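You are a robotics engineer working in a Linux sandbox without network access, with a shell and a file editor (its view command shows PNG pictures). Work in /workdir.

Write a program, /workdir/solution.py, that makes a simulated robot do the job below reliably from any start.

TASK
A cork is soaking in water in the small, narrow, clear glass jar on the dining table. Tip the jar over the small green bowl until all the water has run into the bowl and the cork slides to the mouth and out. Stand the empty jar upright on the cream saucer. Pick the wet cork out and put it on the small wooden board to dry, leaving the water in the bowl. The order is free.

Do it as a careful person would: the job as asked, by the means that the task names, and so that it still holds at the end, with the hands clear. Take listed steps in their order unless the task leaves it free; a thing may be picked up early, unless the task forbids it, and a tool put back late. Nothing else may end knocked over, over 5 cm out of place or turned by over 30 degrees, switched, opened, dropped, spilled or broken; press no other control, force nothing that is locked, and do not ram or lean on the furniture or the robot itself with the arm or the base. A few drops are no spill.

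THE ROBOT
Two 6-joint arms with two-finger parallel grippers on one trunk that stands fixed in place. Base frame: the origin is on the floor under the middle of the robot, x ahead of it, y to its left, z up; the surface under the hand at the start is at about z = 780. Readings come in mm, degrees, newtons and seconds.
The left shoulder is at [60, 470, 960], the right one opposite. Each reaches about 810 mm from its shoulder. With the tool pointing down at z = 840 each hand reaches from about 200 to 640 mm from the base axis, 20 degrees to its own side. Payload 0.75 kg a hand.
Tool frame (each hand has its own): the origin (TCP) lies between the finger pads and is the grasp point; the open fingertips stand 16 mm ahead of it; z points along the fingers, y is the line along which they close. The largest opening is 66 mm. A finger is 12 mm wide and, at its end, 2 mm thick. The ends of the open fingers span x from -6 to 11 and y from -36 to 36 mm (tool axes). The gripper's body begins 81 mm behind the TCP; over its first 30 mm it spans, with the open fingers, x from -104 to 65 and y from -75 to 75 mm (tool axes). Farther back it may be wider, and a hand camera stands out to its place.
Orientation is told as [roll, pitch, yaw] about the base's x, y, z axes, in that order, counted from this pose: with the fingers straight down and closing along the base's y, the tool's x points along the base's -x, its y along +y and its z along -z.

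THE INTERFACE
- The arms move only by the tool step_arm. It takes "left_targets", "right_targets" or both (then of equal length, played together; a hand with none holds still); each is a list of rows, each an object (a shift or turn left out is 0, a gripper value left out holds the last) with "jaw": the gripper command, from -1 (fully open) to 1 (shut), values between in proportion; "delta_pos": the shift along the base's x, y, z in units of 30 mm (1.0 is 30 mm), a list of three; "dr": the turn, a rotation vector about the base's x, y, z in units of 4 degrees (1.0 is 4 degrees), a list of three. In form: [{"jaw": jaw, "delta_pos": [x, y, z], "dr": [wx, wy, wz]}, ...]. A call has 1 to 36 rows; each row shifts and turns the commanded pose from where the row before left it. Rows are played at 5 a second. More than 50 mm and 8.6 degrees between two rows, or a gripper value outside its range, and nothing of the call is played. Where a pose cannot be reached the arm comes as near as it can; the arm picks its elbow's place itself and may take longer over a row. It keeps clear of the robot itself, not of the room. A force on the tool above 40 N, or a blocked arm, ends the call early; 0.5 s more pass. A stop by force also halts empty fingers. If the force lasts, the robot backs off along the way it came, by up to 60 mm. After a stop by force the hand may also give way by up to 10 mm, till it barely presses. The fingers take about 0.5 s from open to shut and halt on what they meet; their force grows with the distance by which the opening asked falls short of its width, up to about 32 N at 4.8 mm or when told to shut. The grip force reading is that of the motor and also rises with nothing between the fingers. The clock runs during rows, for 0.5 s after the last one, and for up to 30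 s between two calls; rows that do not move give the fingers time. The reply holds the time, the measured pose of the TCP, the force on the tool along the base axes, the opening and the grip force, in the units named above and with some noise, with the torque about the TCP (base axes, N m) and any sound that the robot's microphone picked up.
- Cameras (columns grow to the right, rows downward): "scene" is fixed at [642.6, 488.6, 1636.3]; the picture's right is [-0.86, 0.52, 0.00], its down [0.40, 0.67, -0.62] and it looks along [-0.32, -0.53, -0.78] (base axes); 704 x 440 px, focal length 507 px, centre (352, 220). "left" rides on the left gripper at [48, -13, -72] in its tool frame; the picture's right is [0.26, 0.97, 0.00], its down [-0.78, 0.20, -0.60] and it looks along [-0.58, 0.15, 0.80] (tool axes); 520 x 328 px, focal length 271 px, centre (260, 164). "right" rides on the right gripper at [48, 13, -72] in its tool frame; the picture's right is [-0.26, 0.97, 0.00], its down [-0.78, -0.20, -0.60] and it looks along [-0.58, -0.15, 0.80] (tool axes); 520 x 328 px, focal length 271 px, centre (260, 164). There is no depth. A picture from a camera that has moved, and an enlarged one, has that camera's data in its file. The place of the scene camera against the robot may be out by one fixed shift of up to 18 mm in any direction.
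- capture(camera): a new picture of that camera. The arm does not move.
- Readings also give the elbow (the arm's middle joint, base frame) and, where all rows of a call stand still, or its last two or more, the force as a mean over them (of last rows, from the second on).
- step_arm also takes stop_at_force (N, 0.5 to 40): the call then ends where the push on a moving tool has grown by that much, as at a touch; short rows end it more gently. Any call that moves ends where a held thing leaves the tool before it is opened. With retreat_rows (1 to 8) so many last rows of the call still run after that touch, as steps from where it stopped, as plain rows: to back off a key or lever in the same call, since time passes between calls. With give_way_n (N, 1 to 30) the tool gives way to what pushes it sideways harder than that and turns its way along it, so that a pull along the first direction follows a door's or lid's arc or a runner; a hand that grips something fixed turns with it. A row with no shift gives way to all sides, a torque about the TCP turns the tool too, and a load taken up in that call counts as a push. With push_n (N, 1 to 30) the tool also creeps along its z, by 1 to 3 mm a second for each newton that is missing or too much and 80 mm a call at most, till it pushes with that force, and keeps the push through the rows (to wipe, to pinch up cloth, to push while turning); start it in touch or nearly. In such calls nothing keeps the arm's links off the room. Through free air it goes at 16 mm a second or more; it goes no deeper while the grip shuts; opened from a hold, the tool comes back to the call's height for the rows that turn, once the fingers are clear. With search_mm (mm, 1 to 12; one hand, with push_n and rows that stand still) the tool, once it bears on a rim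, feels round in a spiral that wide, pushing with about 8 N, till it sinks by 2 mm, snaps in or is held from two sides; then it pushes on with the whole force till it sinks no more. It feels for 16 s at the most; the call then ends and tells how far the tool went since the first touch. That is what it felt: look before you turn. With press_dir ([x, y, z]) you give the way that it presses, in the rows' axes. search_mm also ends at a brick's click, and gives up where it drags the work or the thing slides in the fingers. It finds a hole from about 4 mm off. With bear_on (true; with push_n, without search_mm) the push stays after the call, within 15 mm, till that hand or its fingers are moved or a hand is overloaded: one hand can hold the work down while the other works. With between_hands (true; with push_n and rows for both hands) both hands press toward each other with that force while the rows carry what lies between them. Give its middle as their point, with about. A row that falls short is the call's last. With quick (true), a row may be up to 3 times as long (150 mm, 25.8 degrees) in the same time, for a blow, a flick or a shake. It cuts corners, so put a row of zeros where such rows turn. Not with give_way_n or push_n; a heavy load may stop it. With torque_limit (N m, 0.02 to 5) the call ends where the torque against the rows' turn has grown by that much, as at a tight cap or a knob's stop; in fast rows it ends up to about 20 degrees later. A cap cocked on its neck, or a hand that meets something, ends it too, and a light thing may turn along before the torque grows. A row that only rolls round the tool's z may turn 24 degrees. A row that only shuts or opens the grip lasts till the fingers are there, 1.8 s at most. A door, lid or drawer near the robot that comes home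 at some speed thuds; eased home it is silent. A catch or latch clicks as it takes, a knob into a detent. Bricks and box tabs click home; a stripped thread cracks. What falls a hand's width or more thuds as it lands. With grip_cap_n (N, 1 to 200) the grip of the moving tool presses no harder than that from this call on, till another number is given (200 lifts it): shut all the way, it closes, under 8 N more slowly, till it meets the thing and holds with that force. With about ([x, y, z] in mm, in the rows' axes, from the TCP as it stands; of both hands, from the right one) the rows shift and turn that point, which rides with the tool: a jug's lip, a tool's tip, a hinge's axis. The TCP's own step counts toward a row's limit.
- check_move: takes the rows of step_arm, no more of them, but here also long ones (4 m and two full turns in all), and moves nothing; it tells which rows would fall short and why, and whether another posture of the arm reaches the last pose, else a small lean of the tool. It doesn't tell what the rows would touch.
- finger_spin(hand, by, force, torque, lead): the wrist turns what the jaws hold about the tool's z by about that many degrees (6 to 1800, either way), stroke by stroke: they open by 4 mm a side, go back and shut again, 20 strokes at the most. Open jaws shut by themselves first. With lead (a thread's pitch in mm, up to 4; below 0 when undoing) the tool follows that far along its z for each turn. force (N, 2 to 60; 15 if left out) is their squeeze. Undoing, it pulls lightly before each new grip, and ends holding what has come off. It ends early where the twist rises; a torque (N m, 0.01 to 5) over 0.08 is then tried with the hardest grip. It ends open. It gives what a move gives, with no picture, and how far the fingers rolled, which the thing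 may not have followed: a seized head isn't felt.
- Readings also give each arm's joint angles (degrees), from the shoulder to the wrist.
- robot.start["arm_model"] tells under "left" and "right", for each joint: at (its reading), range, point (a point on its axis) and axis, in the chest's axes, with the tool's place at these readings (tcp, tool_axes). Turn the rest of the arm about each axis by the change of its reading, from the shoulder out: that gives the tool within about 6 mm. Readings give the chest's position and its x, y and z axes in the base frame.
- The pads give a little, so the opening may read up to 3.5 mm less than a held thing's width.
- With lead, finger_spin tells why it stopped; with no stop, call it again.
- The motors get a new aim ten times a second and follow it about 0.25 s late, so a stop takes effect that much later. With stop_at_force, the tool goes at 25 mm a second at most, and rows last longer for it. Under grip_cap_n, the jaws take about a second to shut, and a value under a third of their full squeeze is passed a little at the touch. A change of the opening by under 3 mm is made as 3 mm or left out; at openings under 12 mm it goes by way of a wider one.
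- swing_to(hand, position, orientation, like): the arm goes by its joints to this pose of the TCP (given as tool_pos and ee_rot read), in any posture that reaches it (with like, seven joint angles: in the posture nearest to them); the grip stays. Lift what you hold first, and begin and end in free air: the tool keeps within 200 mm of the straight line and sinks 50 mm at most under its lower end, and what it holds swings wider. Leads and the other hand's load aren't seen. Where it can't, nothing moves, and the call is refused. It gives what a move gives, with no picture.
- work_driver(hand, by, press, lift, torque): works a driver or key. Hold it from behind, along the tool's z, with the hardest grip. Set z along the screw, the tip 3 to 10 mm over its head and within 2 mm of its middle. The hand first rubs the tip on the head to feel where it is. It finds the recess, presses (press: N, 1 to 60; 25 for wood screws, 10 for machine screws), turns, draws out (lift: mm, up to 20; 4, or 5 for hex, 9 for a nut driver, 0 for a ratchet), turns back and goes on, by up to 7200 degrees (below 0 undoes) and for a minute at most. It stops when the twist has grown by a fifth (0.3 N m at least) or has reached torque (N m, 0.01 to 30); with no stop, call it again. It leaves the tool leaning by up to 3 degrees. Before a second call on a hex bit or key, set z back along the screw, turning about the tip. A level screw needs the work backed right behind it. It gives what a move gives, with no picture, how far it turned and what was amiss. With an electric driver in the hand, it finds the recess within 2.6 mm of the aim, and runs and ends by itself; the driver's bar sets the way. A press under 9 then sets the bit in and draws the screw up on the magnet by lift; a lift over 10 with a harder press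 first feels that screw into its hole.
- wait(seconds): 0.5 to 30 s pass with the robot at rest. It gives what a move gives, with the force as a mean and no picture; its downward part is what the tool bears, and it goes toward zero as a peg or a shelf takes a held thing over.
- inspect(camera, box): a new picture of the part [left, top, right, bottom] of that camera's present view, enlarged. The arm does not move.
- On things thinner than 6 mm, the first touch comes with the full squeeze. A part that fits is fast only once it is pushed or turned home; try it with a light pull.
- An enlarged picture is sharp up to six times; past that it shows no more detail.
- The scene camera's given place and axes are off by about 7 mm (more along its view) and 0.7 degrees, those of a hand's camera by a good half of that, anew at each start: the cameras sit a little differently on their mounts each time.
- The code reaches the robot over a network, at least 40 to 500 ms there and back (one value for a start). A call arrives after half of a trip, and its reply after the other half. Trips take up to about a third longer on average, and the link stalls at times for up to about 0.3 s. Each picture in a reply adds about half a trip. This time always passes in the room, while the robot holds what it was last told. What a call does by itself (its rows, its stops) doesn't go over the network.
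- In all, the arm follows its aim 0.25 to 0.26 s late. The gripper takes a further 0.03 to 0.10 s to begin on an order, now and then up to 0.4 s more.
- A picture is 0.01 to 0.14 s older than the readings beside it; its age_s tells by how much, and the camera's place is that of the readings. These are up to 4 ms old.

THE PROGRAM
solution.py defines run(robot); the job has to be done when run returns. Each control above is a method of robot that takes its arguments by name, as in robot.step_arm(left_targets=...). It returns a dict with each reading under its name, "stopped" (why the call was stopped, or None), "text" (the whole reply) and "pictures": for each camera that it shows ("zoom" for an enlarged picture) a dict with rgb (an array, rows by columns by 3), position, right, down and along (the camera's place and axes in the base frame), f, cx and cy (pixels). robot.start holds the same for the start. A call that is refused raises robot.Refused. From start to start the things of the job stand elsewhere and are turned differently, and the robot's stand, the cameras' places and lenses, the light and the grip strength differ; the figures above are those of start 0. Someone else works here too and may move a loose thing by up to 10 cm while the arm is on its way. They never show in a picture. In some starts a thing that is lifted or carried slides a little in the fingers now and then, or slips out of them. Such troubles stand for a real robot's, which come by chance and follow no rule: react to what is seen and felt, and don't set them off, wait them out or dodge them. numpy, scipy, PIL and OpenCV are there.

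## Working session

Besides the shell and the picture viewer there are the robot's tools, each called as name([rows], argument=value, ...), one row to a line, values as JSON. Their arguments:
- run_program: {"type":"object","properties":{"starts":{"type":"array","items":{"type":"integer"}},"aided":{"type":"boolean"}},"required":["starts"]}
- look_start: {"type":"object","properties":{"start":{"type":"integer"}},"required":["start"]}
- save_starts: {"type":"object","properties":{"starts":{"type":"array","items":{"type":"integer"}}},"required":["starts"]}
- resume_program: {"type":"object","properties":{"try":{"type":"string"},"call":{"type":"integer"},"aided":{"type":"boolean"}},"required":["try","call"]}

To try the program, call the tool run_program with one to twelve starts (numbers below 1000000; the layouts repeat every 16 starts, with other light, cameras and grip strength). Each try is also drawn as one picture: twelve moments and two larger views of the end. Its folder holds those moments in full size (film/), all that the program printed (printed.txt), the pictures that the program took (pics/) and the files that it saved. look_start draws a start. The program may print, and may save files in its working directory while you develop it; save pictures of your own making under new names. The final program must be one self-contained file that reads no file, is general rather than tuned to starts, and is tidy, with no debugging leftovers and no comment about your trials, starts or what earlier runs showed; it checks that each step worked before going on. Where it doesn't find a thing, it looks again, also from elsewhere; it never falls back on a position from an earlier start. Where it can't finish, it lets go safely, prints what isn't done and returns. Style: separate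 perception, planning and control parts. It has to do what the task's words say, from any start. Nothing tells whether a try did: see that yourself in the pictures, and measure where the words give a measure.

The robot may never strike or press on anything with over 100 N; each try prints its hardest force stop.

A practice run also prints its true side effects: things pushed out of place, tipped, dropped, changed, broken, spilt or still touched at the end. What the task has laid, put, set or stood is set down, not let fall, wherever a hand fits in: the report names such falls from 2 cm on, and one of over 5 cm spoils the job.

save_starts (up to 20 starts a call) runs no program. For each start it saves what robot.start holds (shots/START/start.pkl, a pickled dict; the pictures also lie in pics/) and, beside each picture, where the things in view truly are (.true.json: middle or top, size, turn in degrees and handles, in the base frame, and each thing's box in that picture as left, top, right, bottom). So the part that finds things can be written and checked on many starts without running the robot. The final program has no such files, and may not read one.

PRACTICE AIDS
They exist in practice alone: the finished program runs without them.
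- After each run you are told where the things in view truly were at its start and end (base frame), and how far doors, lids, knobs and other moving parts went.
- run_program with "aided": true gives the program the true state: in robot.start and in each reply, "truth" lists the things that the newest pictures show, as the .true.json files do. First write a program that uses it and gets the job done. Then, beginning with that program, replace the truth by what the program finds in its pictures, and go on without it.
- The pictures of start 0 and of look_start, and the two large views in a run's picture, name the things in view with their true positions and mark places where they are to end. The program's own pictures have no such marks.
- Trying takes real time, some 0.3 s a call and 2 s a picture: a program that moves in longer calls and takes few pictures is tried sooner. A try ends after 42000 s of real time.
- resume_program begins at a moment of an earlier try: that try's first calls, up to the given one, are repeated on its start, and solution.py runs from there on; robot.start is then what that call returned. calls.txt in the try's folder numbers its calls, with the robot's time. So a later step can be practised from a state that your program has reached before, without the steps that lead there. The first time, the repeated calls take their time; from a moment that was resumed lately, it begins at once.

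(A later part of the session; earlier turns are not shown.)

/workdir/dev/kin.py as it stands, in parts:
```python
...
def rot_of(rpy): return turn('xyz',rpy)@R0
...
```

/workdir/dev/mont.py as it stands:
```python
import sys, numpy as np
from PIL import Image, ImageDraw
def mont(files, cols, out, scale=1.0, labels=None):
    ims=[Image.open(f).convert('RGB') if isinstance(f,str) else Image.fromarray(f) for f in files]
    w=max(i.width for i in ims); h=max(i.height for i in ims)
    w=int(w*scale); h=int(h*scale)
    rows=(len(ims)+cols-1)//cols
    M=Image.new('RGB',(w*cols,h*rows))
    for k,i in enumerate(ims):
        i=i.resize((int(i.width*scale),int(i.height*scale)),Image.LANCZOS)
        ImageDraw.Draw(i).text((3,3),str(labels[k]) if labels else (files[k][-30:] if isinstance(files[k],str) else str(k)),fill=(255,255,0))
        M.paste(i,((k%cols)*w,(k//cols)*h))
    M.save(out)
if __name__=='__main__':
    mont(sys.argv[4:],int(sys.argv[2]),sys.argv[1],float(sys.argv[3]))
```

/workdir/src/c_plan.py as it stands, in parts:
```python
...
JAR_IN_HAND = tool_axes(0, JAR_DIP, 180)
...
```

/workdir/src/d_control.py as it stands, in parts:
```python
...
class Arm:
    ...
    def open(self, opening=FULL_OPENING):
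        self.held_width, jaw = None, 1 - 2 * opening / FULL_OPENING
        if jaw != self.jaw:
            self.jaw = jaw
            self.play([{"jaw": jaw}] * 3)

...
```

```bash
cd /workdir; head -45 runs/005_start30/printed.txt | cut -c1-200; grep -c Trouble runs/005*/printed.txt; grep -h Trouble runs/005*/printed.txt | sort | uniq -c
```

```text
      true glass jar [470.0, 20.0, 828.0]
      true bowl [404.0, -142.0, 811.0]
      true saucer [470.0, 180.0, 789.0]
      true wooden board [470.0, -330.0, 791.0]
#0   find bowl 0.87 b0 [ 402.8 -129.7  781. ] yaw 57 lean [0. 0.] moved [ -47.2 -129.7   -0. ] 0.85s
#0   find saucer 1.00 b0 [469.  193.1 781. ] yaw -1 lean [0. 0.] moved [ 19.  193.1   0. ] 0.31s
#0   find board 0.74 b0 [ 464.8 -312.6  781. ] yaw 1 lean [0. 0.] moved [  14.8 -312.6   -0. ] 1.84s
#1 r t=5.8 n=9 [ 412.  -395.3 1041. ] err [-2.1 -1.  -1.7] dq [-0.5  0.3 -0.   0.7  0.8 -0.2] way -+---- F [-11.7, -0.9, -4.9] w 65.9
      true cork [470.  20. 812.] tilt 34 yaw -92.0
      mount left [-2.6 -2.7 -2.2] 0.78
#3   find jar 1.00 b0 [443.9  18.7 775.3] yaw -8 lean [-0.3  0. ] moved [  8.  -13.1  -5.7] 0.25s
#4 l t=12.5 n=3 [443.9  18.7 947.3] err [  1.1   0.8 -21.2] dq [-0.2  2.3 -0.5 -0.9 -0.4  0.3] way +++++- F [2.4, -0.5, 5.5] w 65.9
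      mount left [-2.5 -2.7 -2.5] 0.98
#5   find jar 0.87 b0 [444.9  15.  780.2] yaw -8 lean [ 1.7 -1. ] moved [ 1.  -3.7  4.9] 0.30s
#6 l t=15.3 n=1 [444.9  15.  907.2] err [ 0.2  2.1 -3.7] dq [-0.2  0.2  0.3  0.4  0.  -0.7] way +++++- F [3.2, -0.8, 4.8] w 65.9
#7   find jar 0.88 b0 [444.8  10.8 782.8] yaw -1 lean [ 0.4 -0.9] moved [-0.1 -4.2  2.6] 0.28s
#8 l t=17.7 n=1 [444.8  10.8 900.5] err [ 1.3  1.2 -0.6] dq [-0.2  0.1  0.   0.2 -0.  -0.2] way ++-++- F [-10.1, 10.5, 4.8] w 65.9
#9 l t=20.1 n=6 [444.8  10.8 849.8] err [-3.7 -2.4 -0.8] dq [ 0.5 -0.   0.2  0.2  0.4  0.4] way ++++-- F [0.3, 2.1, 4.9] w 65.9
      true glass jar [466.  19. 828.] tilt 0 yaw -90.0
      true cork [466.  19. 812.] tilt 38 yaw -98.0
#10 jaw 46.9 32.7 [441.4, 8.3, 848.8]
      true glass jar [462.  12. 936.] tilt 1 yaw -91.0
      true cork [462.  11. 919.] tilt 39 yaw -98.0
#11 l t=24.5 n=7 [441.4   8.3 958. ] err [-4.6 -1.9 -6.4] dq [ 0.5  0.3  0.6  0.8  0.4 -0.7] way +----+ F [-0.9, -1.0, -10.1] w 46.9
   TEXT stopped in row 4 (left hand): the held thing left the tool; the commanded pose is now the measured one ['heard: thud', 'stopped in row 4 (left hand): the held thing left the tool; the commande
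      true glass jar [480. -71. 805.] tilt 90 yaw -158.0
      true cork [487. -93. 796.] tilt 91 yaw -158.0
#13 jaw 0.0 24.1 [422.0, -58.2, 962.2]
#13 l t=28.9 n=6 [ 402.8 -129.7  963. ] err [19.2 71.5 -0.8] dq [ -5.  -10.8  19.8  11.7   6.7 -13.5] way ++---+ F [-2.3, 2.6, -3.3] w 0.0
Trouble: the left hand lost its hold.
#14 jaw 65.9 0.0 [421.7, -58.9, 963.0]
#15 l t=32.7 n=2 [421.7 -58.9 988. ] err [ 2.6 -3.8 19.8] dq [-0.  -0.6 -1.9 -0.6 -0.6  0.9] way +----+ F [-0.4, -0.4, -9.1] w 65.9
#16 l t=34.5 n=3 [ 444.8   10.8 1028. ] err [1.1 2.5 4.4] dq [-0.2 -0.5 -0.  -0.7 -0.1  0.8] way --+--+ F [13.9, -13.4, -1.9] w 65.9
#17   find jar 0.52 b0 [448.9 -67.3 783.7] yaw -13 lean [-2.3 -0.4] moved [  4.2 -78.1   2.7] 0.32s
#18 l t=37.5 n=4 [448.9 -67.3 955.7] err [-4.9  3.6 -1.3] dq [ 0.1 -1.1  2.3  1.9  0.8 -2.1] way ++-++- F [-11.6, 14.3, 1.7] w 65.9
#19   find jar 0.46 b0 [443.9 -56.6 785.5] yaw 11 lean [-1.7 -1.5] moved [-5.  10.6  1.9] 0.25s
#20 l t=40.3 n=3 [444.  -63.7 988. ] err [ 3.2 -2.  -9.2] dq [-0.   1.4 -0.9 -0.6  0.1  0.2] way +----+ F [-0.4, 0.3, -8.6] w 65.9
#21 l t=41.9 n=2 [ 448.9  -67.3 1028. ] err [ 0.4 -0.3  1.3] dq [ 0.1  0.1 -0.7 -1.  -0.5  1.2] way +----+ F [3.5, -2.8, -7.1] w 65.9
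#22   find jar 0.49 b0 [454.9 -68.9 783.8] yaw 1 lean [0.2 1.7] moved [ 5.9 -1.7  2.8] 0.26s
#23 l t=45.0 n=3 [ 521.2  -50.1 1048. ] err [-1.1 -1.5  4.1] dq [ 0.2 -0.1 -0.5 -0.3 -0.2 -0. ] way -+---+ F [-20.4, 18.5, -6.5] w 65.9
#24   find jar 0.67 b0 [ 648.  -128.2  780.6] yaw -7 lean [ 0.9 -0.4] moved [109.1 -60.9  -0.4] 0.24s
#24 l t=45.0 n=6 [614.9 -97.7 952.6] err [-94.8  46.1  99.5] dq [  1.5 -29.2  36.    7.2   5.2  -9.7] way -+---+ F None w 65.9
Trouble: the left arm cannot reach that far.
#25 l t=49.2 n=4 [ 444.8   10.8 1028. ] err [-3.3  1.8  0.4] dq [ 0.1 -0.7  0.9  0.   0.2  0.7] way --+++- F [14.9, -13.7, 0.7] w 65.9
#26   find jar 0.49 b0 [448.5 -64.  783.5] yaw 16 lean [-1.7 -0.4] moved [  3.7 -74.8   2.5] 0.19s
runs/005_start16/printed.txt:0
runs/005_start18/printed.txt:0
runs/005_start19/printed.txt:3
runs/005_start21/printed.txt:4
runs/005_start23/printed.txt:2
runs/005_start24/printed.txt:6
runs/005_start25/printed.txt:6
runs/005_start27/printed.txt:0
runs/005_start28/printed.txt:0
runs/005_start29/printed.txt:0
runs/005_start30/printed.txt:8
runs/005_start31/printed.txt:0
      6 Trouble: the board could not be kept in sight.
      7 Trouble: the cork could not be kept in sight.
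      1 Trouble: the cork is not seen on the board.
      7 Trouble: the jar could not be kept in sight.
      1 Trouble: the jar is not seen standing on the saucer.
      3 Trouble: the left arm cannot reach that far.
      4 Trouble: the left hand lost its hold.
```

View /workdir/runs/005_start30/film.png

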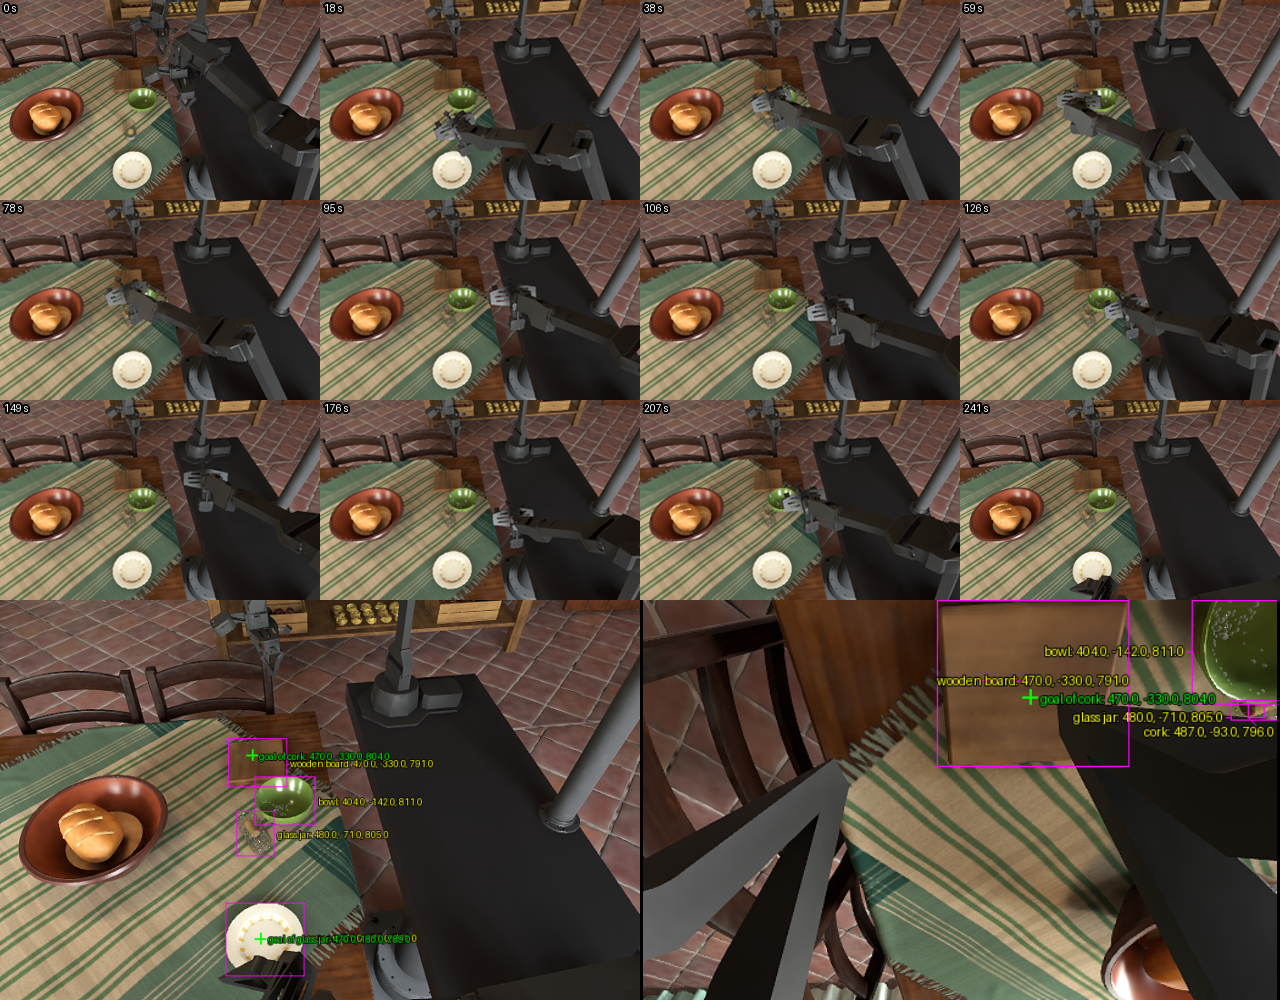

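```bash
cd /workdir && grep -B7 -A3 "lost its hold" runs/005*/printed.txt | cut -c10-230; cat runs/005_start30/calls.txt | head -16 | cut -c1-250
```

```text
start19/printed.txt-      mount left [ 9.2 -4.5 -4.4] 1.00
start19/printed.txt-#7   find jar 0.87 b0 [469.8 119.7 784.1] yaw -3 lean [ 0.7 -1.8] moved [2.7 1.7 2.1] 0.26s
start19/printed.txt-#8 l t=19.4 n=7 [469.8 119.7 851.1] err [-1.1  1.5 -1.9] dq [ 0.1 -0.1  0.4  0.4  0.4 -0.2] way -+++-- F [2.1, -2.9, 5.7] w 66.0
start19/printed.txt-#9 jaw 47.3 25.1 [469.3, 121.5, 848.2]
start19/printed.txt-   TEXT stopped in row 7 (left hand): the held thing left the tool; the commanded pose is now the measured one ['stopped in row 7 (left hand): the held thing left the tool; the commanded pose is now th
start19/printed.txt-#11 jaw 0.0 17.5 [468.9, 121.9, 954.9]
start19/printed.txt-#11 l t=25.8 n=7 [469.3 121.5 958. ] err [-0.4  0.4 -3.1] dq [ 0.1  0.1  0.5  1.5  0.6 -1.3] way -----+ F [3.7, -1.2, 1.6] w 0.0
start19/printed.txt:Trouble: the left hand lost its hold.
start19/printed.txt-#12 jaw 66.0 0.0 [468.8, 122.0, 954.8]
start19/printed.txt-#13 l t=29.4 n=3 [468.8 122.  988. ] err [1.7 0.2 9.3] dq [ 0.  -0.8 -0.1  0.7  0.6 -0.1] way -----+ F [-0.9, -0.4, -7.8] w 66.0
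start19/printed.txt-#14 l t=30.9 n=2 [ 469.8  119.7 1028. ] err [-1.  -0.7 -1. ] dq [ 0.2  0.   0.1 -0.3  0.   0.3] way -----+ F [0.0, -1.8, -9.2] w 66.0

start19/printed.txt-#21 l t=40.7 n=7 [470.1 120.9 851.3] err [ 0.7 -0.7  0. ] dq [ 0.   0.1 -0.2 -0.1  0.1  0.4] way ++++-- F [2.7, -1.1, 5.9] w 66.0
start19/printed.txt-#22 jaw 47.3 24.6 [470.3, 120.3, 851.0]
start19/printed.txt-   TEXT stopped in row 6 (left hand): the held thing left the tool; the commanded pose is now the measured one ['stopped in row 6 (left hand): the held thing left the tool; the commanded pose is now th
start19/printed.txt-      true glass jar [468. 123. 828.] tilt 0 yaw -71.0
start19/printed.txt-      true cork [468. 123. 810.] tilt 38 yaw -94.0
start19/printed.txt-#24 jaw 0.0 18.1 [470.4, 118.5, 945.2]
start19/printed.txt-#24 l t=46.8 n=7 [470.3 120.3 958. ] err [  0.1  -1.8 -12.8] dq [ 0.1  1.6  0.6  5.1  0.3 -5.2] way +----+ F [0.1, -1.1, 0.1] w 0.0
start19/printed.txt:Trouble: the left hand lost its hold.
start19/printed.txt-#25 jaw 66.0 0.0 [470.4, 118.4, 945.4]
start19/printed.txt-#26 l t=50.4 n=3 [470.4 118.4 988. ] err [ 0.7 -2.6 -0.5] dq [ 0.1  0.4 -0.3  1.3 -0.2 -1.1] way +----+ F [-0.5, -1.8, -8.3] w 66.0
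start19/printed.txt-#27 l t=51.9 n=2 [ 470.1  120.9 1028. ] err [ 1.  -0.7  0.5] dq [ 0.1  0.1 -0.2 -0.2  0.3  0.1] way -----+ F [-1.0, -1.0, -8.4] w 66.0

start19/printed.txt-#33 l t=60.3 n=7 [468.  121.9 850.6] err [-0.2  3.5 -0.9] dq [-0.2 -0.2  0.6  0.9  0.  -1.2] way -+++-- F [0.3, -1.8, 4.6] w 66.0
start19/printed.txt-#34 jaw 49.0 25.5 [467.6, 125.4, 849.6]
start19/printed.txt-   TEXT stopped in row 6 (left hand): the held thing left the tool; the commanded pose is now the measured one ['stopped in row 6 (left hand): the held thing left the tool; the commanded pose is now th
start19/printed.txt-      true glass jar [465. 127. 828.] tilt 0 yaw -62.0
start19/printed.txt-      true cork [465. 127. 810.] tilt 38 yaw -76.0
start19/printed.txt-#36 jaw 0.0 19.5 [468.6, 126.2, 944.2]
start19/printed.txt-#36 l t=66.4 n=7 [467.6 125.4 958. ] err [  1.    0.8 -13.8] dq [-0.1  1.5  0.9  5.5  0.4 -5.8] way -----+ F [-2.6, 1.1, -1.0] w 0.0
start19/printed.txt:Trouble: the left hand lost its hold.
start19/printed.txt-#37 jaw 65.6 0.0 [468.7, 126.1, 944.3]
start19/printed.txt-#38 l t=70.2 n=3 [468.7 126.1 988. ] err [ 1.9  1.  -1.9] dq [-0.2  0.3  0.2  1.7  0.3 -2. ] way -----+ F [1.6, -1.4, -9.0] w 65.6
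start19/printed.txt-#39 l t=71.7 n=2 [ 468.   121.9 1028. ] err [ 2.1  1.1 -0.9] dq [-0.2  0.3 -0.5 -1.2 -0.4  0.9] way +----+ F [1.2, -1.0, -9.1] w 65.6

start30/printed.txt-      true cork [462.  11. 919.] tilt 39 yaw -98.0
start30/printed.txt-#11 l t=24.5 n=7 [441.4   8.3 958. ] err [-4.6 -1.9 -6.4] dq [ 0.5  0.3  0.6  0.8  0.4 -0.7] way +----+ F [-0.9, -1.0, -10.1] w 46.9
start30/printed.txt-   TEXT stopped in row 4 (left hand): the held thing left the tool; the commanded pose is now the measured one ['heard: thud', 'stopped in row 4 (left hand): the held thing left the tool; the commanded
start30/printed.txt-      true glass jar [480. -71. 805.] tilt 90 yaw -158.0
start30/printed.txt-      true cork [487. -93. 796.] tilt 91 yaw -158.0
start30/printed.txt-#13 jaw 0.0 24.1 [422.0, -58.2, 962.2]
start30/printed.txt-#13 l t=28.9 n=6 [ 402.8 -129.7  963. ] err [19.2 71.5 -0.8] dq [ -5.  -10.8  19.8  11.7   6.7 -13.5] way ++---+ F [-2.3, 2.6, -3.3] w 0.0
start30/printed.txt:Trouble: the left hand lost its hold.
start30/printed.txt-#14 jaw 65.9 0.0 [421.7, -58.9, 963.0]
start30/printed.txt-#15 l t=32.7 n=2 [421.7 -58.9 988. ] err [ 2.6 -3.8 19.8] dq [-0.  -0.6 -1.9 -0.6 -0.6  0.9] way +----+ F [-0.4, -0.4, -9.1] w 65.9
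start30/printed.txt-#16 l t=34.5 n=3 [ 444.8   10.8 1028. ] err [1.1 2.5 4.4] dq [-0.2 -0.5 -0.  -0.7 -0.1  0.8] way --+--+ F [13.9, -13.4, -1.9] w 65.9
1 5.8 s step_arm
2 9.6 s swing_to
3 10.1 s capture
4 12.5 s step_arm
5 13.0 s capture
6 15.3 s step_arm
7 15.8 s capture
8 17.7 s step_arm
9 20.1 s step_arm
10 21.9 s step_arm
11 24.5 s step_arm
12 26.9 s step_arm
13 28.9 s step_arm
14 30.9 s step_arm
15 32.7 s step_arm
16 34.5 s step_arm
```

```bash
cd /workdir/dev && cat > inhand.py <<'E'
"""where the held thing is in the (read) tool frame, call by call"""
from common import *
for d in sys.argv[2:]:
    LOG=pickle.load(open(f'/workdir/runs/{d}/log.pkl','rb')); side,name=('left','glass jar') if sys.argv[1]=='jar' else ('right','cork'); out=[]
    for x in LOG:
        if x[0]=='call' and side+'_tool_pos' in x[4] and 10<x[4][side+'_gripper_width']<(55 if side=='left' else 27):
            r=x[4]; T={t['name']:t for t in r.get('truth',[])}
            if name in T:
                A=gt.rot_of(r[side+'_ee_rot']); 
                if side=='left': A=A@JAR_IN_HAND.T
                v=A.T@(T[name]['centre']-np.array(r[side+'_tool_pos'])); out.append('#%d(%.0f %.0f %.0f t%d w%.1f)'%(x[1],*v,T[name]['tilt'],r[side+'_gripper_width']))
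    print(d,' '.join(out))
E
python inhand.py jar $(cd ../runs; ls -d 004* 005*)
```

```text
004_start1 #11(-1 -16 -26 t1 w47.2) #12(0 -14 -24 t1 w47.2) #13(-0 -13 -23 t1 w47.2) #14(1 -10 -24 t2 w47.2) #16(1 -12 -24 t1 w47.2) #19(1 -13 -25 t1 w47.2) #20(8 5 -13 t90 w47.2) #21(-2 20 -24 t139 w47.2) #22(-0 -13 -25 t1 w47.2) #24(0 -12 -25 t2 w47.2) #25(1 -10 -22 t1 w47.2) #27(-1 -14 -23 t1 w47.2) #29(-1 -14 -23 t1 w47.2) #30(-2 -16 -24 t1 w47.2) #31(-2 -17 -24 t1 w47.2) #32(-2 -17 -24 t0 w47.2) #33(-3 -17 -25 t0 w47.2)
004_start13 #12(-4 14 -17 t1 w46.8) #13(-6 12 -20 t1 w46.8) #14(-6 11 -20 t2 w46.8) #15(-7 8 -22 t2 w46.8) #17(-7 9 -21 t2 w46.8) #20(-6 10 -21 t2 w46.8) #21(-11 -7 -27 t86 w46.8) #22(-3 -19 -17 t136 w46.8) #23(-6 9 -21 t2 w46.8) #25(-7 9 -20 t2 w46.8) #26(-6 11 -21 t3 w46.8) #28(-5 13 -19 t2 w46.8) #30(-4 13 -18 t2 w46.8) #31(-2 15 -17 t3 w46.8) #32(-2 14 -17 t3 w46.8) #33(-3 15 -18 t3 w46.8) #34(-3 14 -17 t3 w46.8) #35(-2 15 -17 t3 w46.8) #36(-3 15 -17 t2 w46.8)
004_start8 #12(-2 2 -27 t1 w47.2) #13(-2 1 -26 t0 w47.1) #14(-1 1 -25 t0 w47.1) #15(-1 1 -24 t1 w47.1) #17(-1 1 -26 t1 w47.1) #20(-1 1 -25 t1 w47.1) #21(-3 -1 -27 t87 w47.1) #22(-1 -5 -23 t136 w47.1) #23(-2 1 -25 t1 w47.1) #25(-2 1 -25 t1 w47.1) #26(-1 2 -25 t2 w47.1)
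005_start16 #9(6 5 -24 t1 w47.3) #10(7 7 -20 t1 w47.3) #11(7 7 -20 t4 w47.0) #13(7 7 -20 t2 w47.0) #16(9 1 -18 t39 w47.0) #18(8 1 -20 t84 w47.0) #19(9 -1 -20 t135 w47.0) #20(9 6 -20 t7 w46.7) #22(9 6 -18 t7 w46.7) #23(9 6 -26 t10 w47.0) #25(9 5 -27 t9 w47.0) #27(8 5 -27 t9 w47.0) #28(8 3 -31 t10 w47.0) #29(7 3 -31 t10 w47.0) #30(7 3 -31 t10 w47.0)
005_start18 #10(1 -0 -17 t1 w47.5) #11(-1 -2 -17 t2 w47.5) #12(-1 -3 -17 t2 w47.5) #14(-1 -3 -17 t1 w47.5) #17(-4 -4 -20 t42 w47.1) #19(-4 -5 -21 t89 w47.1) #20(-6 -2 -24 t141 w47.1) #21(-2 -3 -18 t5 w46.8) #23(-2 -3 -18 t5 w46.8) #24(-2 -3 -19 t6 w46.8) #26(-1 -2 -18 t5 w46.8) #28(-1 -1 -18 t5 w46.8) #29(-1 0 -18 t5 w46.8) #30(-0 0 -18 t5 w46.8) #31(-0 1 -18 t5 w46.8) #32(-1 1 -18 t5 w46.8) #33(-1 0 -17 t4 w46.8)
005_start19 #9(2 1 -20 t0 w47.3) #22(-1 0 -23 t0 w47.3) #34(2 -1 -22 t1 w49.0) #46(3 -0 -22 t0 w49.6) #47(2 0 -22 t1 w49.6) #48(3 0 -22 t0 w49.6) #50(3 0 -22 t1 w49.6) #53(2 -1 -22 t39 w49.6) #55(2 -1 -23 t85 w49.6) #56(2 -0 -24 t139 w49.6) #57(-2 2 -20 t1 w47.6) #59(-2 2 -20 t1 w47.6) #60(-2 1 -20 t5 w47.6) #62(-2 2 -21 t4 w47.6) #64(-2 2 -20 t5 w47.6) #65(-2 2 -21 t5 w47.6) #66(-2 2 -21 t5 w47.6) #67(-2 2 -21 t5 w47.6) #68(-2 2 -20 t5 w47.6) #69(-2 2 -21 t5 w47.6) #70(-3 2 -20 t4 w47.6)
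005_start21 #10(1 -14 -25 t0 w47.3) #11(-1 -13 -27 t2 w47.3) #12(-0 -12 -27 t0 w47.3) #14(-0 -13 -28 t0 w47.3) #17(-4 -7 -36 t39 w47.3) #19(-5 2 -40 t82 w47.3) #20(5 16 -31 t125 w46.9) #21(6 -13 -36 t15 w47.3) #23(4 -13 -35 t16 w47.3) #25(6 -13 -34 t16 w47.3) #27(7 -14 -33 t17 w47.3) #28(6 -14 -33 t16 w47.3)
005_start23 #10(-7 -22 -20 t0 w46.9) #11(-14 -23 -27 t3 w46.9) #12(-13 -23 -28 t3 w46.9) #14(-15 -22 -29 t4 w46.9) #17(-24 -10 -41 t40 w46.9) #19(-26 -2 -44 t88 w46.9) #20(-21 16 -38 t145 w46.9) #21(-13 -23 -29 t1 w46.9) #23(-13 -22 -29 t1 w46.9) #24(-10 -23 -24 t4 w46.9) #26(-7 -20 -22 t4 w46.9) #28(-8 -20 -21 t4 w46.9) #29(-4 -16 -18 t5 w46.9) #30(-4 -16 -18 t5 w46.9) #31(-5 -15 -17 t5 w46.9) #32(-5 -15 -17 t3 w46.9)
005_start24 #9(-1 6 -24 t0 w47.4) #10(1 4 -22 t0 w47.4) #11(-0 4 -22 t1 w47.4) #13(0 4 -22 t1 w47.4) #16(1 1 -21 t41 w47.4) #18(2 -1 -20 t87 w47.4) #19(-0 -6 -23 t137 w47.4) #20(1 3 -22 t2 w47.4) #22(0 5 -22 t2 w47.0) #24(0 6 -23 t1 w47.0) #26(-0 6 -23 t0 w47.0) #27(-0 6 -24 t0 w47.0) #28(-0 6 -23 t0 w47.0) #29(-1 5 -24 t0 w47.0)
005_start25 #9(1 6 -22 t0 w47.1) #10(3 6 -22 t1 w47.1) #11(5 5 -22 t4 w46.9) #13(4 6 -23 t4 w46.9) #16(8 6 -22 t38 w46.9) #18(11 0 -19 t81 w46.9) #19(7 -8 -23 t129 w46.9) #20(6 6 -25 t10 w46.9) #22(6 6 -26 t9 w46.9) #23(7 4 -33 t13 w46.9) #25(7 5 -32 t11 w46.9) #27(6 5 -32 t11 w46.9) #28(5 5 -35 t13 w47.1) #29(4 6 -34 t12 w47.1)
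005_start27 #10(-4 9 -12 t0 w46.5) #11(-1 9 -10 t0 w46.5) #12(0 9 -8 t1 w46.5) #14(-0 9 -9 t1 w46.5) #17(3 5 -4 t39 w46.5) #19(5 1 -0 t85 w46.5) #20(2 -7 -4 t137 w46.5) #21(-0 9 -8 t2 w46.5) #23(-0 9 -9 t1 w46.5) #24(-1 8 -10 t1 w46.5) #26(-2 8 -10 t1 w46.5) #28(-3 7 -11 t0 w46.5) #29(-3 8 -11 t0 w46.5) #30(-3 7 -11 t0 w46.5) #31(-3 7 -11 t0 w46.5) #32(-3 7 -12 t0 w46.5) #33(-3 7 -11 t0 w46.5) #34(-3 7 -12 t0 w46.5) #35(-3 7 -11 t0 w46.5) #36(-3 7 -11 t0 w46.5)
005_start28 #10(-1 -9 -16 t0 w46.8) #11(-1 -6 -16 t1 w46.8) #12(-0 -6 -18 t1 w46.8) #14(-0 -5 -18 t0 w46.8) #17(-2 -0 -20 t38 w46.8) #19(-2 8 -19 t84 w46.8) #20(3 12 -9 t135 w46.8) #21(-0 -5 -17 t1 w46.8) #23(-1 -5 -17 t1 w46.8) #24(-1 -8 -15 t2 w46.8) #26(-1 -8 -15 t1 w46.8) #28(-2 -8 -15 t1 w46.8) #29(-1 -9 -14 t1 w46.8) #30(-1 -9 -13 t1 w46.8) #31(-1 -10 -14 t1 w46.8) #32(-1 -9 -13 t1 w46.8) #33(-1 -9 -14 t1 w46.8) #34(-1 -9 -14 t1 w46.8) #35(-1 -9 -14 t1 w46.8) #36(-1 -10 -13 t1 w46.8)
005_start29 #10(-1 6 -17 t1 w47.3) #11(-2 2 -18 t1 w47.3) #12(-3 1 -19 t2 w47.0) #14(-3 1 -19 t2 w47.0) #17(-2 1 -18 t41 w47.0) #19(-0 -5 -16 t88 w47.0) #20(-7 -12 -25 t140 w47.0) #21(-2 1 -20 t3 w47.0) #23(-2 1 -19 t3 w47.0) #24(1 1 -26 t10 w46.8) #26(1 4 -27 t10 w46.8) #28(1 4 -31 t11 w47.0) #29(1 7 -31 t10 w47.0) #30(-1 7 -31 t9 w47.0)
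005_start30 #10(-2 27 -21 t0 w46.9) #11(3 26 -15 t1 w46.9)
005_start31 #10(-3 -0 -22 t1 w46.7) #11(-3 -1 -21 t1 w46.7) #12(-3 -0 -21 t1 w46.7) #14(-4 0 -22 t1 w46.7) #17(-4 1 -22 t39 w46.7) #19(-3 2 -21 t85 w46.7) #20(-3 2 -21 t138 w46.7) #21(-3 0 -22 t1 w46.7) #23(-3 -0 -21 t1 w46.7) #25(-3 -0 -21 t1 w46.7) #27(-3 -1 -21 t1 w46.7) #28(-3 -0 -21 t1 w46.7) #29(-3 -1 -21 t1 w46.7) #30(-3 0 -20 t1 w46.7) #31(-4 -0 -21 t1 w46.7) #32(-3 0 -21 t1 w46.7) #33(-3 -0 -20 t1 w46.7)
```

```bash
cd /workdir; ls; ls runs dev src; cat src/a_head.py src/b_see.py
```

```text
dev
pics
runs
shots
solution.py
src
start0
dev:
an1.py
an_f2.py
an_f3.py
an_f4.py
an_fric.py
base.py
big13.pkl
build.sh
camerr.py
col.py
common.py
evalf.py
ex1.py
ex2.py
fing.py
flat.py
gt.py
inhand.py
kin.py
m0.png
m1.png
m2.png
map.pkl
mapembed.py
mkmap.py
mkmap2.py
mock.py
mont.py
reg0.py
reg1.py
replay.py
src_004
t_core.py
t_fine.py
t_obs.py
t_plan.py
t_start.py
z_log.py

runs:
002_start13
003_start0
004_start1
004_start13
004_start8
005_start16
005_start18
005_start19
005_start21
005_start23
005_start24
005_start25
005_start27
005_start28
005_start29
005_start30
005_start31

src:
a_head.py
b_see.py
c_plan.py
d_control.py
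e_job.py
"""Empty a jar of water and a cork into a bowl, stand the jar on a saucer, put the cork on a board.

Lengths are in mm and angles in degrees, in the base frame unless said otherwise.
The arms' readings are off by several mm and degrees, differently in each posture, so every
grasp and set-down is steered by the hand's own camera from close to its final posture.
"""
from dataclasses import dataclass, replace

import cv2
import numpy as np
from scipy.optimize import least_squares
from scipy.spatial.transform import Rotation

TABLE_Z, TABLE_EDGE_X = 781.0, 260.0
JAR_RADIUS, JAR_HEIGHT = 26.0, 95.0
BOWL_RADIUS, BOWL_HEIGHT, BOWL_FLOOR = 70.0, 61.0, 5.0
SAUCER_RADIUS, SAUCER_HEIGHT, SAUCER_FLOOR = 75.0, 17.0, 5.0
BOARD_SIDES, BOARD_HEIGHT = (160.0, 150.0), 20.0
CORK_RADIUS, CORK_LENGTH = 11.5, 40.0
FULL_OPENING = 66.0
WORK_AREA, WORK_RADIUS = np.array([450.0, 0.0, TABLE_Z]), 480.0
MOVED_AT_MOST = 130.0


class Trouble(Exception):
    """A step could not be done."""


class Slip(Trouble):
    """The hand lost what it held."""


# ======================================================================== geometry

UP = np.array([0.0, 0.0, 1.0])
FINGERS_DOWN = np.diag([-1.0, 1.0, -1.0])


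def turn(axes, angles):
    return Rotation.from_euler(axes, angles, degrees=True).as_matrix()


def turn_by(vector):
    return Rotation.from_rotvec(vector, degrees=True).as_matrix()


def turn_between(first, second):
    """The rotation vector that takes one orientation to the other."""
    return Rotation.from_matrix(second @ first.T).as_rotvec(degrees=True)


def angle_between(first, second):
    return np.linalg.norm(turn_between(first, second))


def tool_axes(heading, dip, roll=0.0):
    """Fingers toward the heading and dipped below level, rolled about their own axis."""
    return turn("ZY", [heading, dip - 90]) @ FINGERS_DOWN @ turn("z", roll)


def heading_of(vector):
    return np.degrees(np.arctan2(vector[1], vector[0]))


def level(heading):
    return np.array([np.cos(np.radians(heading)), np.sin(np.radians(heading)), 0.0])


def apart(first, second):
    """Distance as seen from above."""
    return np.linalg.norm(np.asarray(first)[..., :2] - np.asarray(second)[..., :2], axis=-1)


def at_height(point, z):
    return np.array([point[0], point[1], z], float)


def rings(profile, count=48):
    """Points on a solid of revolution, from its (radius, height) pairs."""
    angle = np.linspace(0, 2 * np.pi, count, endpoint=False)
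    return np.vstack([np.c_[r * np.cos(angle), r * np.sin(angle), np.full(count, z)] for r, z in profile])


def lattice(xs, ys, zs):
    return np.array([[x, y, z] for x in xs for y in ys for z in zs], float)


def ramp(value, low, high):
    return np.clip((value - low) / (high - low), 0, 1)


# ======================================================================== perception

@dataclass
class View:
    """A picture with its camera. A hand camera's view may lean about the pivot, the TCP."""
    rgb: np.ndarray
    position: np.ndarray
    axes: np.ndarray
    focal: float
    centre: np.ndarray
    free: np.ndarray
    pivot: np.ndarray = None

    @staticmethod
    def of(picture):
        rgb = np.asarray(picture["rgb"], np.float32)
        u, _, v = np.linalg.svd(np.array([picture["right"], picture["down"], picture["along"]], float))
        return View(rgb, np.array(picture["position"], float), u @ v, picture["f"],
                    np.array([picture["cx"], picture["cy"]]) - 0.5, np.ones(rgb.shape[:2], bool))

    def depth(self, points):
        return (points - self.position) @ self.axes[2]

    def project(self, points):
        local = (points - self.position) @ self.axes.T
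        return local[..., :2] / np.maximum(local[..., 2:], 1.0) * self.focal + self.centre

    def scale(self, point):
        """Pixels for each mm at that point."""
        return self.focal / max(self.depth(point), 30.0)

    def leaned(self, lean):
        if self.pivot is None:
            return self
        rotation = turn_by([lean[0], lean[1], 0.0])
        return replace(self, position=self.pivot + rotation @ (self.position - self.pivot),
                       axes=self.axes @ rotation.T)

    def shows(self, pixels):
        height, width = self.free.shape
        inside = ((pixels > 2) & (pixels < [width - 3, height - 3])).all(-1)
        return inside & lookup(self.free, pixels)

    def cover(self, points):
        """The mask of the pixels within the convex outline of the points."""
        mask = np.zeros(self.free.shape, np.uint8)
        pixels = np.clip(self.project(points), -1e4, 1e4).round().astype(np.int32)
        return cv2.fillConvexPoly(mask, cv2.convexHull(pixels), 1) > 0


def lookup(image, pixels):
    index = np.clip(pixels + 0.5, 0, [image.shape[1] - 1, image.shape[0] - 1]).astype(np.int32)
    return image[index[..., 1], index[..., 0]]


def interpolate(image, pixels):
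    return cv2.remap(image, pixels.astype(np.float32), None, cv2.INTER_LINEAR, borderMode=cv2.BORDER_REPLICATE)


def blurred(image, sigma):
    return cv2.GaussianBlur(image, (0, 0), sigma)


def tints(view):
    """Log ratios of red and of blue to green, which hardly depend on the lighting."""
    log = np.log(blurred(view.rgb, 0.8) + 4)
    return log[..., 0] - log[..., 1], log[..., 2] - log[..., 1]


# Each field is high on its thing and falls by about 1 or more across the thing's outline.

def green_field(view, near):
    red, blue = tints(view)
    return ramp(-blue, 0.42, 0.66) * ramp(-red, -0.2, -0.05)


def cream_field(view, near):
    return np.log(blurred(view.rgb[..., 2], 0.7) + 10) / 0.4


def plank_field(view, near):
    red, _ = tints(view)
    return ramp(red, 0.19, 0.29) * (1 - ramp(red, 0.45, 0.56))


def cork_field(view, near):
    red, blue = tints(view)
    return ramp(red, 0.1, 0.34) * ramp(-blue, 0.1, 0.35)


def warm_field(view, near):
    red, blue = tints(view)
    return (red - blue) / 0.25


def dark_field(view, near):
    return -np.log(blurred(view.rgb.mean(2), 0.7) + 10) / 0.5


def glass_field(view, near):
    """Dimming, in the mix of colours that best cancels the cloth's pattern around the place."""
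    rgb = blurred(view.rgb, 0.8)
    around = view.cover(near + rings([(110, 0)], 12)) & view.free
    if around.sum() < 200:
        around = view.free
    slopes = np.vstack([cv2.Sobel(rgb, -1, dx, 1 - dx)[around][::3] for dx in (0, 1)]).astype(float)
    colour = np.median(rgb[around][::3], axis=0)
    weight = np.ones(len(slopes))
    for _ in range(3):
        mix = np.linalg.solve((slopes * weight[:, None]).T @ slopes + np.eye(3), colour)
        mix /= mix @ colour
        left_over = np.abs(slopes @ mix)
        weight = 1 / (1 + (left_over / (3 * np.median(left_over) + 1e-9)) ** 2)
    return -np.log(np.maximum(rgb @ mix.astype(np.float32), 0.15)) / 0.1


@dataclass(frozen=True, eq=False)
class Shape:
    """Convex bodies about a thing's foot, one for each way it may look.

    The margin is the width compared across the outline. The doubts tell how far a fit may
    change the thing's height and the view's lean.
    """
    name: str
    bodies: tuple
    field: object
    margin: float
    least_score: float
    yaws: tuple = (0.0,)
    height_doubt: float = 8.0
    lean_doubt: float = 2.5


JAR_BODY = rings([(JAR_RADIUS - 1, 0), (JAR_RADIUS, 3), (JAR_RADIUS, JAR_HEIGHT)])
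BOWL_BODY = rings([(BOWL_RADIUS, BOWL_HEIGHT - 1), (68, 45), (59, 25), (43, 8), (30, 0)]) * [1.02, 0.97, 1]
SAUCER_BODY = rings([(SAUCER_RADIUS, SAUCER_HEIGHT - 1), (45, 0)])
BOARD_BODY = lattice([-0.5, 0.5], [-0.5, 0.5], [0.1, 0.9]) * [*BOARD_SIDES, BOARD_HEIGHT]
STANDING_CORK = rings([(CORK_RADIUS - 0.7, 0), (CORK_RADIUS - 0.7, CORK_LENGTH - 1)], 24)
CORK_TOP = STANDING_CORK[24:]
LYING_CORK = (STANDING_CORK - CORK_LENGTH / 2 * UP)[:, ::-1] + CORK_RADIUS * UP

JAR = Shape("jar", (JAR_BODY,), glass_field, 1.5, 0.5)
JAR_ON_SAUCER = replace(JAR, least_score=0.35)
BOWL = Shape("bowl", (BOWL_BODY,), green_field, 5.0, 0.35, (0, 60, 120), lean_doubt=0.2)
SAUCER = Shape("saucer", (SAUCER_BODY,), cream_field, 5.0, 0.5)
BOARD = Shape("board", (BOARD_BODY,), plank_field, 8.0, 0.35, tuple(range(0, 180, 10)))
CORK_IN_BOWL = Shape("cork", (LYING_CORK, STANDING_CORK, CORK_TOP), cork_field, 2.5, 0.5,
                     tuple(range(0, 180, 15)), height_doubt=0.3, lean_doubt=0.05)
CORK_ON_BOARD = replace(CORK_IN_BOWL, field=cream_field)
CORK_ON_CLOTH = replace(CORK_IN_BOWL, field=warm_field)


@dataclass
class Sighting:
    """Where a thing's foot is, how well its outline matched, and how the view had to lean."""
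    shape: Shape
    body: np.ndarray
    place: np.ndarray
    yaw: float = 0.0
    score: float = -1.0
    lean: tuple = (0.0, 0.0)

    @property
    def sure(self):
        return self.score >= self.shape.least_score

    def points(self):
        return self.body @ turn("z", self.yaw).T + self.place


def outline(view, points, count):
    """Evenly spread points on the outline of a convex body, with their outward image normals."""
    pixels = view.project(points)
    hull = cv2.convexHull(pixels.astype(np.float32), returnPoints=False)[:, 0]
    after = np.roll(hull, -1)
    edges = pixels[after] - pixels[hull]
    lengths = np.linalg.norm(edges, axis=1) + 1e-9
    ends = np.cumsum(lengths)
    along = (np.arange(count) + 0.5) / count * ends[-1]
    edge = np.searchsorted(ends, along)
    share = ((ends[edge] - along) / lengths[edge])[:, None]
    normals = edges[edge][:, ::-1] * [1, -1] / lengths[edge][:, None]
    return points[hull[edge]] * share + points[after[edge]] * (1 - share), normals


def match(view, field, pixels, normals, margin):
    """The mean drop of the field across the visible part of an outline, from -1 to 1."""
    inner, outer = pixels - margin * normals, pixels + margin * normals
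    seen = view.shows(pixels)
    drop = np.clip(lookup(field, inner) - lookup(field, outer), -1, 1)
    return (drop * seen).sum(-1) / np.maximum(seen.sum(-1), 0.55 * seen.shape[-1])


def search(view, field, shape, body, near, radius):
    """The best matching place and yaw on a grid around a place."""
    step = max(shape.margin, 0.7 / view.scale(near))
    cell = np.arange(-5.5, 6) * step
    offsets = lattice(cell, cell, [0])
    cells = np.arange(-np.ceil(radius / step / 12), np.ceil(radius / step / 12) + 1) * 12 * step
    margin = max(1.5, shape.margin * view.scale(near))
    field = blurred(field, margin / 3)
    best = Sighting(shape, body, near)
    for yaw in shape.yaws if np.ptp(body[:, 0]) > np.ptp(body[:, 1]) + 1 else (0.0,):
        turned = body @ turn("z", yaw).T
        for middle in near + lattice(cells, cells, [0]):
            within = apart(middle + offsets, near) <= radius
            if not within.any() or view.depth(middle + turned).min() < 20:
                continue
            points, normals = outline(view, middle + turned, 48)
            scores = match(view, field, view.project(points + offsets[within, None]), normals, margin)
            if scores.max() > best.score:
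                best = Sighting(shape, body, middle + offsets[within][scores.argmax()], yaw, scores.max())
    return best


def edges_near(view, field, pixels, normals, reach):
    """Along each normal, the steepest drop of the field: its pixel, and a weight from 0 to 1."""
    steps = np.linspace(-reach, reach, 2 * int(2 * reach) + 1)
    profiles = interpolate(field, pixels[:, None] + steps[:, None] * normals[:, None])
    drops = -np.gradient(cv2.GaussianBlur(profiles, (9, 1), 1.5), steps, axis=1)
    pick = (np.minimum(drops, 1.0) * (1 - 0.5 * (steps / reach) ** 2) + 0.01 * drops).argmax(1)
    found = pixels + steps[pick, None] * normals
    return found, ramp(drops[np.arange(len(pick)), pick], 0.02, 0.2) * view.shows(found) * view.shows(pixels)


def refine(view, field, guess):
    """Fit place, yaw and the view's lean to the edges along the outline."""
    shape = guess.shape
    start = np.r_[guess.place, guess.yaw, guess.lean]
    doubt = np.array([30, 30, 0.3 if view.pivot is None else shape.height_doubt, 40, *[shape.lean_doubt] * 2])
    margin = max(1.5, shape.margin * view.scale(guess.place))
    state = start
    for reach in (2 * margin + 3, margin + 2, margin / 2 + 2, 2.5):
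        leaned, rotation = view.leaned(state[4:]), turn("z", state[3])
        points, normals = outline(leaned, guess.body @ rotation.T + state[:3], 120)
        found, weight = edges_near(view, field, leaned.project(points), normals, reach)
        body = (points - state[:3]) @ rotation

        def misfit(x):
            pixels = view.leaned(x[4:]).project(body @ turn("z", x[3]).T + x[:3])
            miss = ((pixels - found) * normals).sum(1) / (reach / 3)
            return np.r_[weight * miss / np.sqrt(1 + miss ** 2) * 0.8, (x - start) / doubt]

        state = least_squares(misfit, state, x_scale=doubt, max_nfev=12).x
    fitted = replace(guess, place=state[:3], yaw=state[3], lean=state[4:])
    leaned = view.leaned(fitted.lean)
    points, normals = outline(leaned, fitted.points(), 120)
    return replace(fitted, score=match(view, field, leaned.project(points), normals, margin))


def find(view, shape, near, radius):
    """The best sighting of the shape within the radius, whatever its score."""
    if shape.field is glass_field:
        view = replace(view, free=view.free & (tints(view)[0] < 0.4) & (green_field(view, near) < 0.5))
    field = shape.field(view, near).astype(np.float32)
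    guesses = [search(view, field, shape, body, near, radius) for body in shape.bodies]
    return max((refine(view, field, guess) if guess.score > 0 else guess for guess in guesses),
               key=lambda seen: seen.score)


def survey(reply, shape):
    """The likeliest place of a thing in the scene camera's picture, good to about 30 mm."""
    return find(View.of(reply["pictures"]["scene"]), shape, WORK_AREA, WORK_RADIUS)


def cork_share(view, points):
    """How much of the picture within the points' outline has the colour of cork."""
    return cork_field(view, None)[view.cover(points) & view.free].mean()


# One finger's visible edge in tool axes, y counted from its pad: back, tip, tip, back.
FINGER_EDGE = np.array([[25.1, 28.8, -57.0], [11.3, -0.2, 11.9], [1.4, -0.4, 11.2], [-23.2, 6.4, -57.0]])


def finger_edges(opening):
    edge = FINGER_EDGE + [0, opening / 2, 0]
    return [edge * [1, side, 1] for side in (-1, 1)]


def without_fingers(view, axes, opening):
    """The mask of the pixels that the fingers do not hide."""
    hidden = np.zeros(view.free.shape, np.uint8)
    for edge in finger_edges(opening):
        far_corner = np.array([edge[3, 0], 3 * edge[0, 1], edge[3, 2]])
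        hidden |= view.cover(np.vstack([edge, far_corner]) @ axes.T + view.pivot)
    return cv2.dilate(hidden, np.ones((13, 13), np.uint8)) == 0


def mount_shift(view, axes, opening):
    """How far the camera truly sits from its given place (tool axes), and how well the fingertips matched."""
    points, tangents = [], []
    for side, edge in zip((1, -1), finger_edges(opening)):
        for start, end, first, last in ((1, 0, 0.02, 0.3), (1, 2, 0.15, 0.85), (2, 3, 0.02, 0.3)):
            points.append(edge[start] + np.linspace(first, last, 14)[:, None] * (edge[end] - edge[start]))
            tangents.append(np.tile((edge[end] - edge[start]) * side * np.sign(end - start), (14, 1)))
    points = np.vstack(points) @ axes.T + view.pivot
    tangents = view.project(points + 0.01 * np.vstack(tangents) @ axes.T) - view.project(points)
    normals = tangents[:, ::-1] * [1, -1] / np.linalg.norm(tangents, axis=1)[:, None]
    field = dark_field(view, None).astype(np.float32)
    across = np.arange(-8.0, 8.1, 1.0)
    shifts = lattice(across, across, np.arange(-21.0, 21.1, 1.5)) @ view.axes
    shift = shifts[match(view, blurred(field, 1.0), view.project(points - shifts[:, None]), normals, 3.0).argmax()]
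    for reach in (5.0, 3.0):
        found, weight = edges_near(view, -blurred(view.rgb.mean(2), 0.7) / 30, view.project(points - shift),
                                   normals, reach)
        shift = least_squares(lambda x: weight * ((view.project(points - x) - found) * normals).sum(1),
                              shift, loss="cauchy").x
    return axes.T @ shift, match(view, field, view.project(points - shift), normals, 3.0)
```

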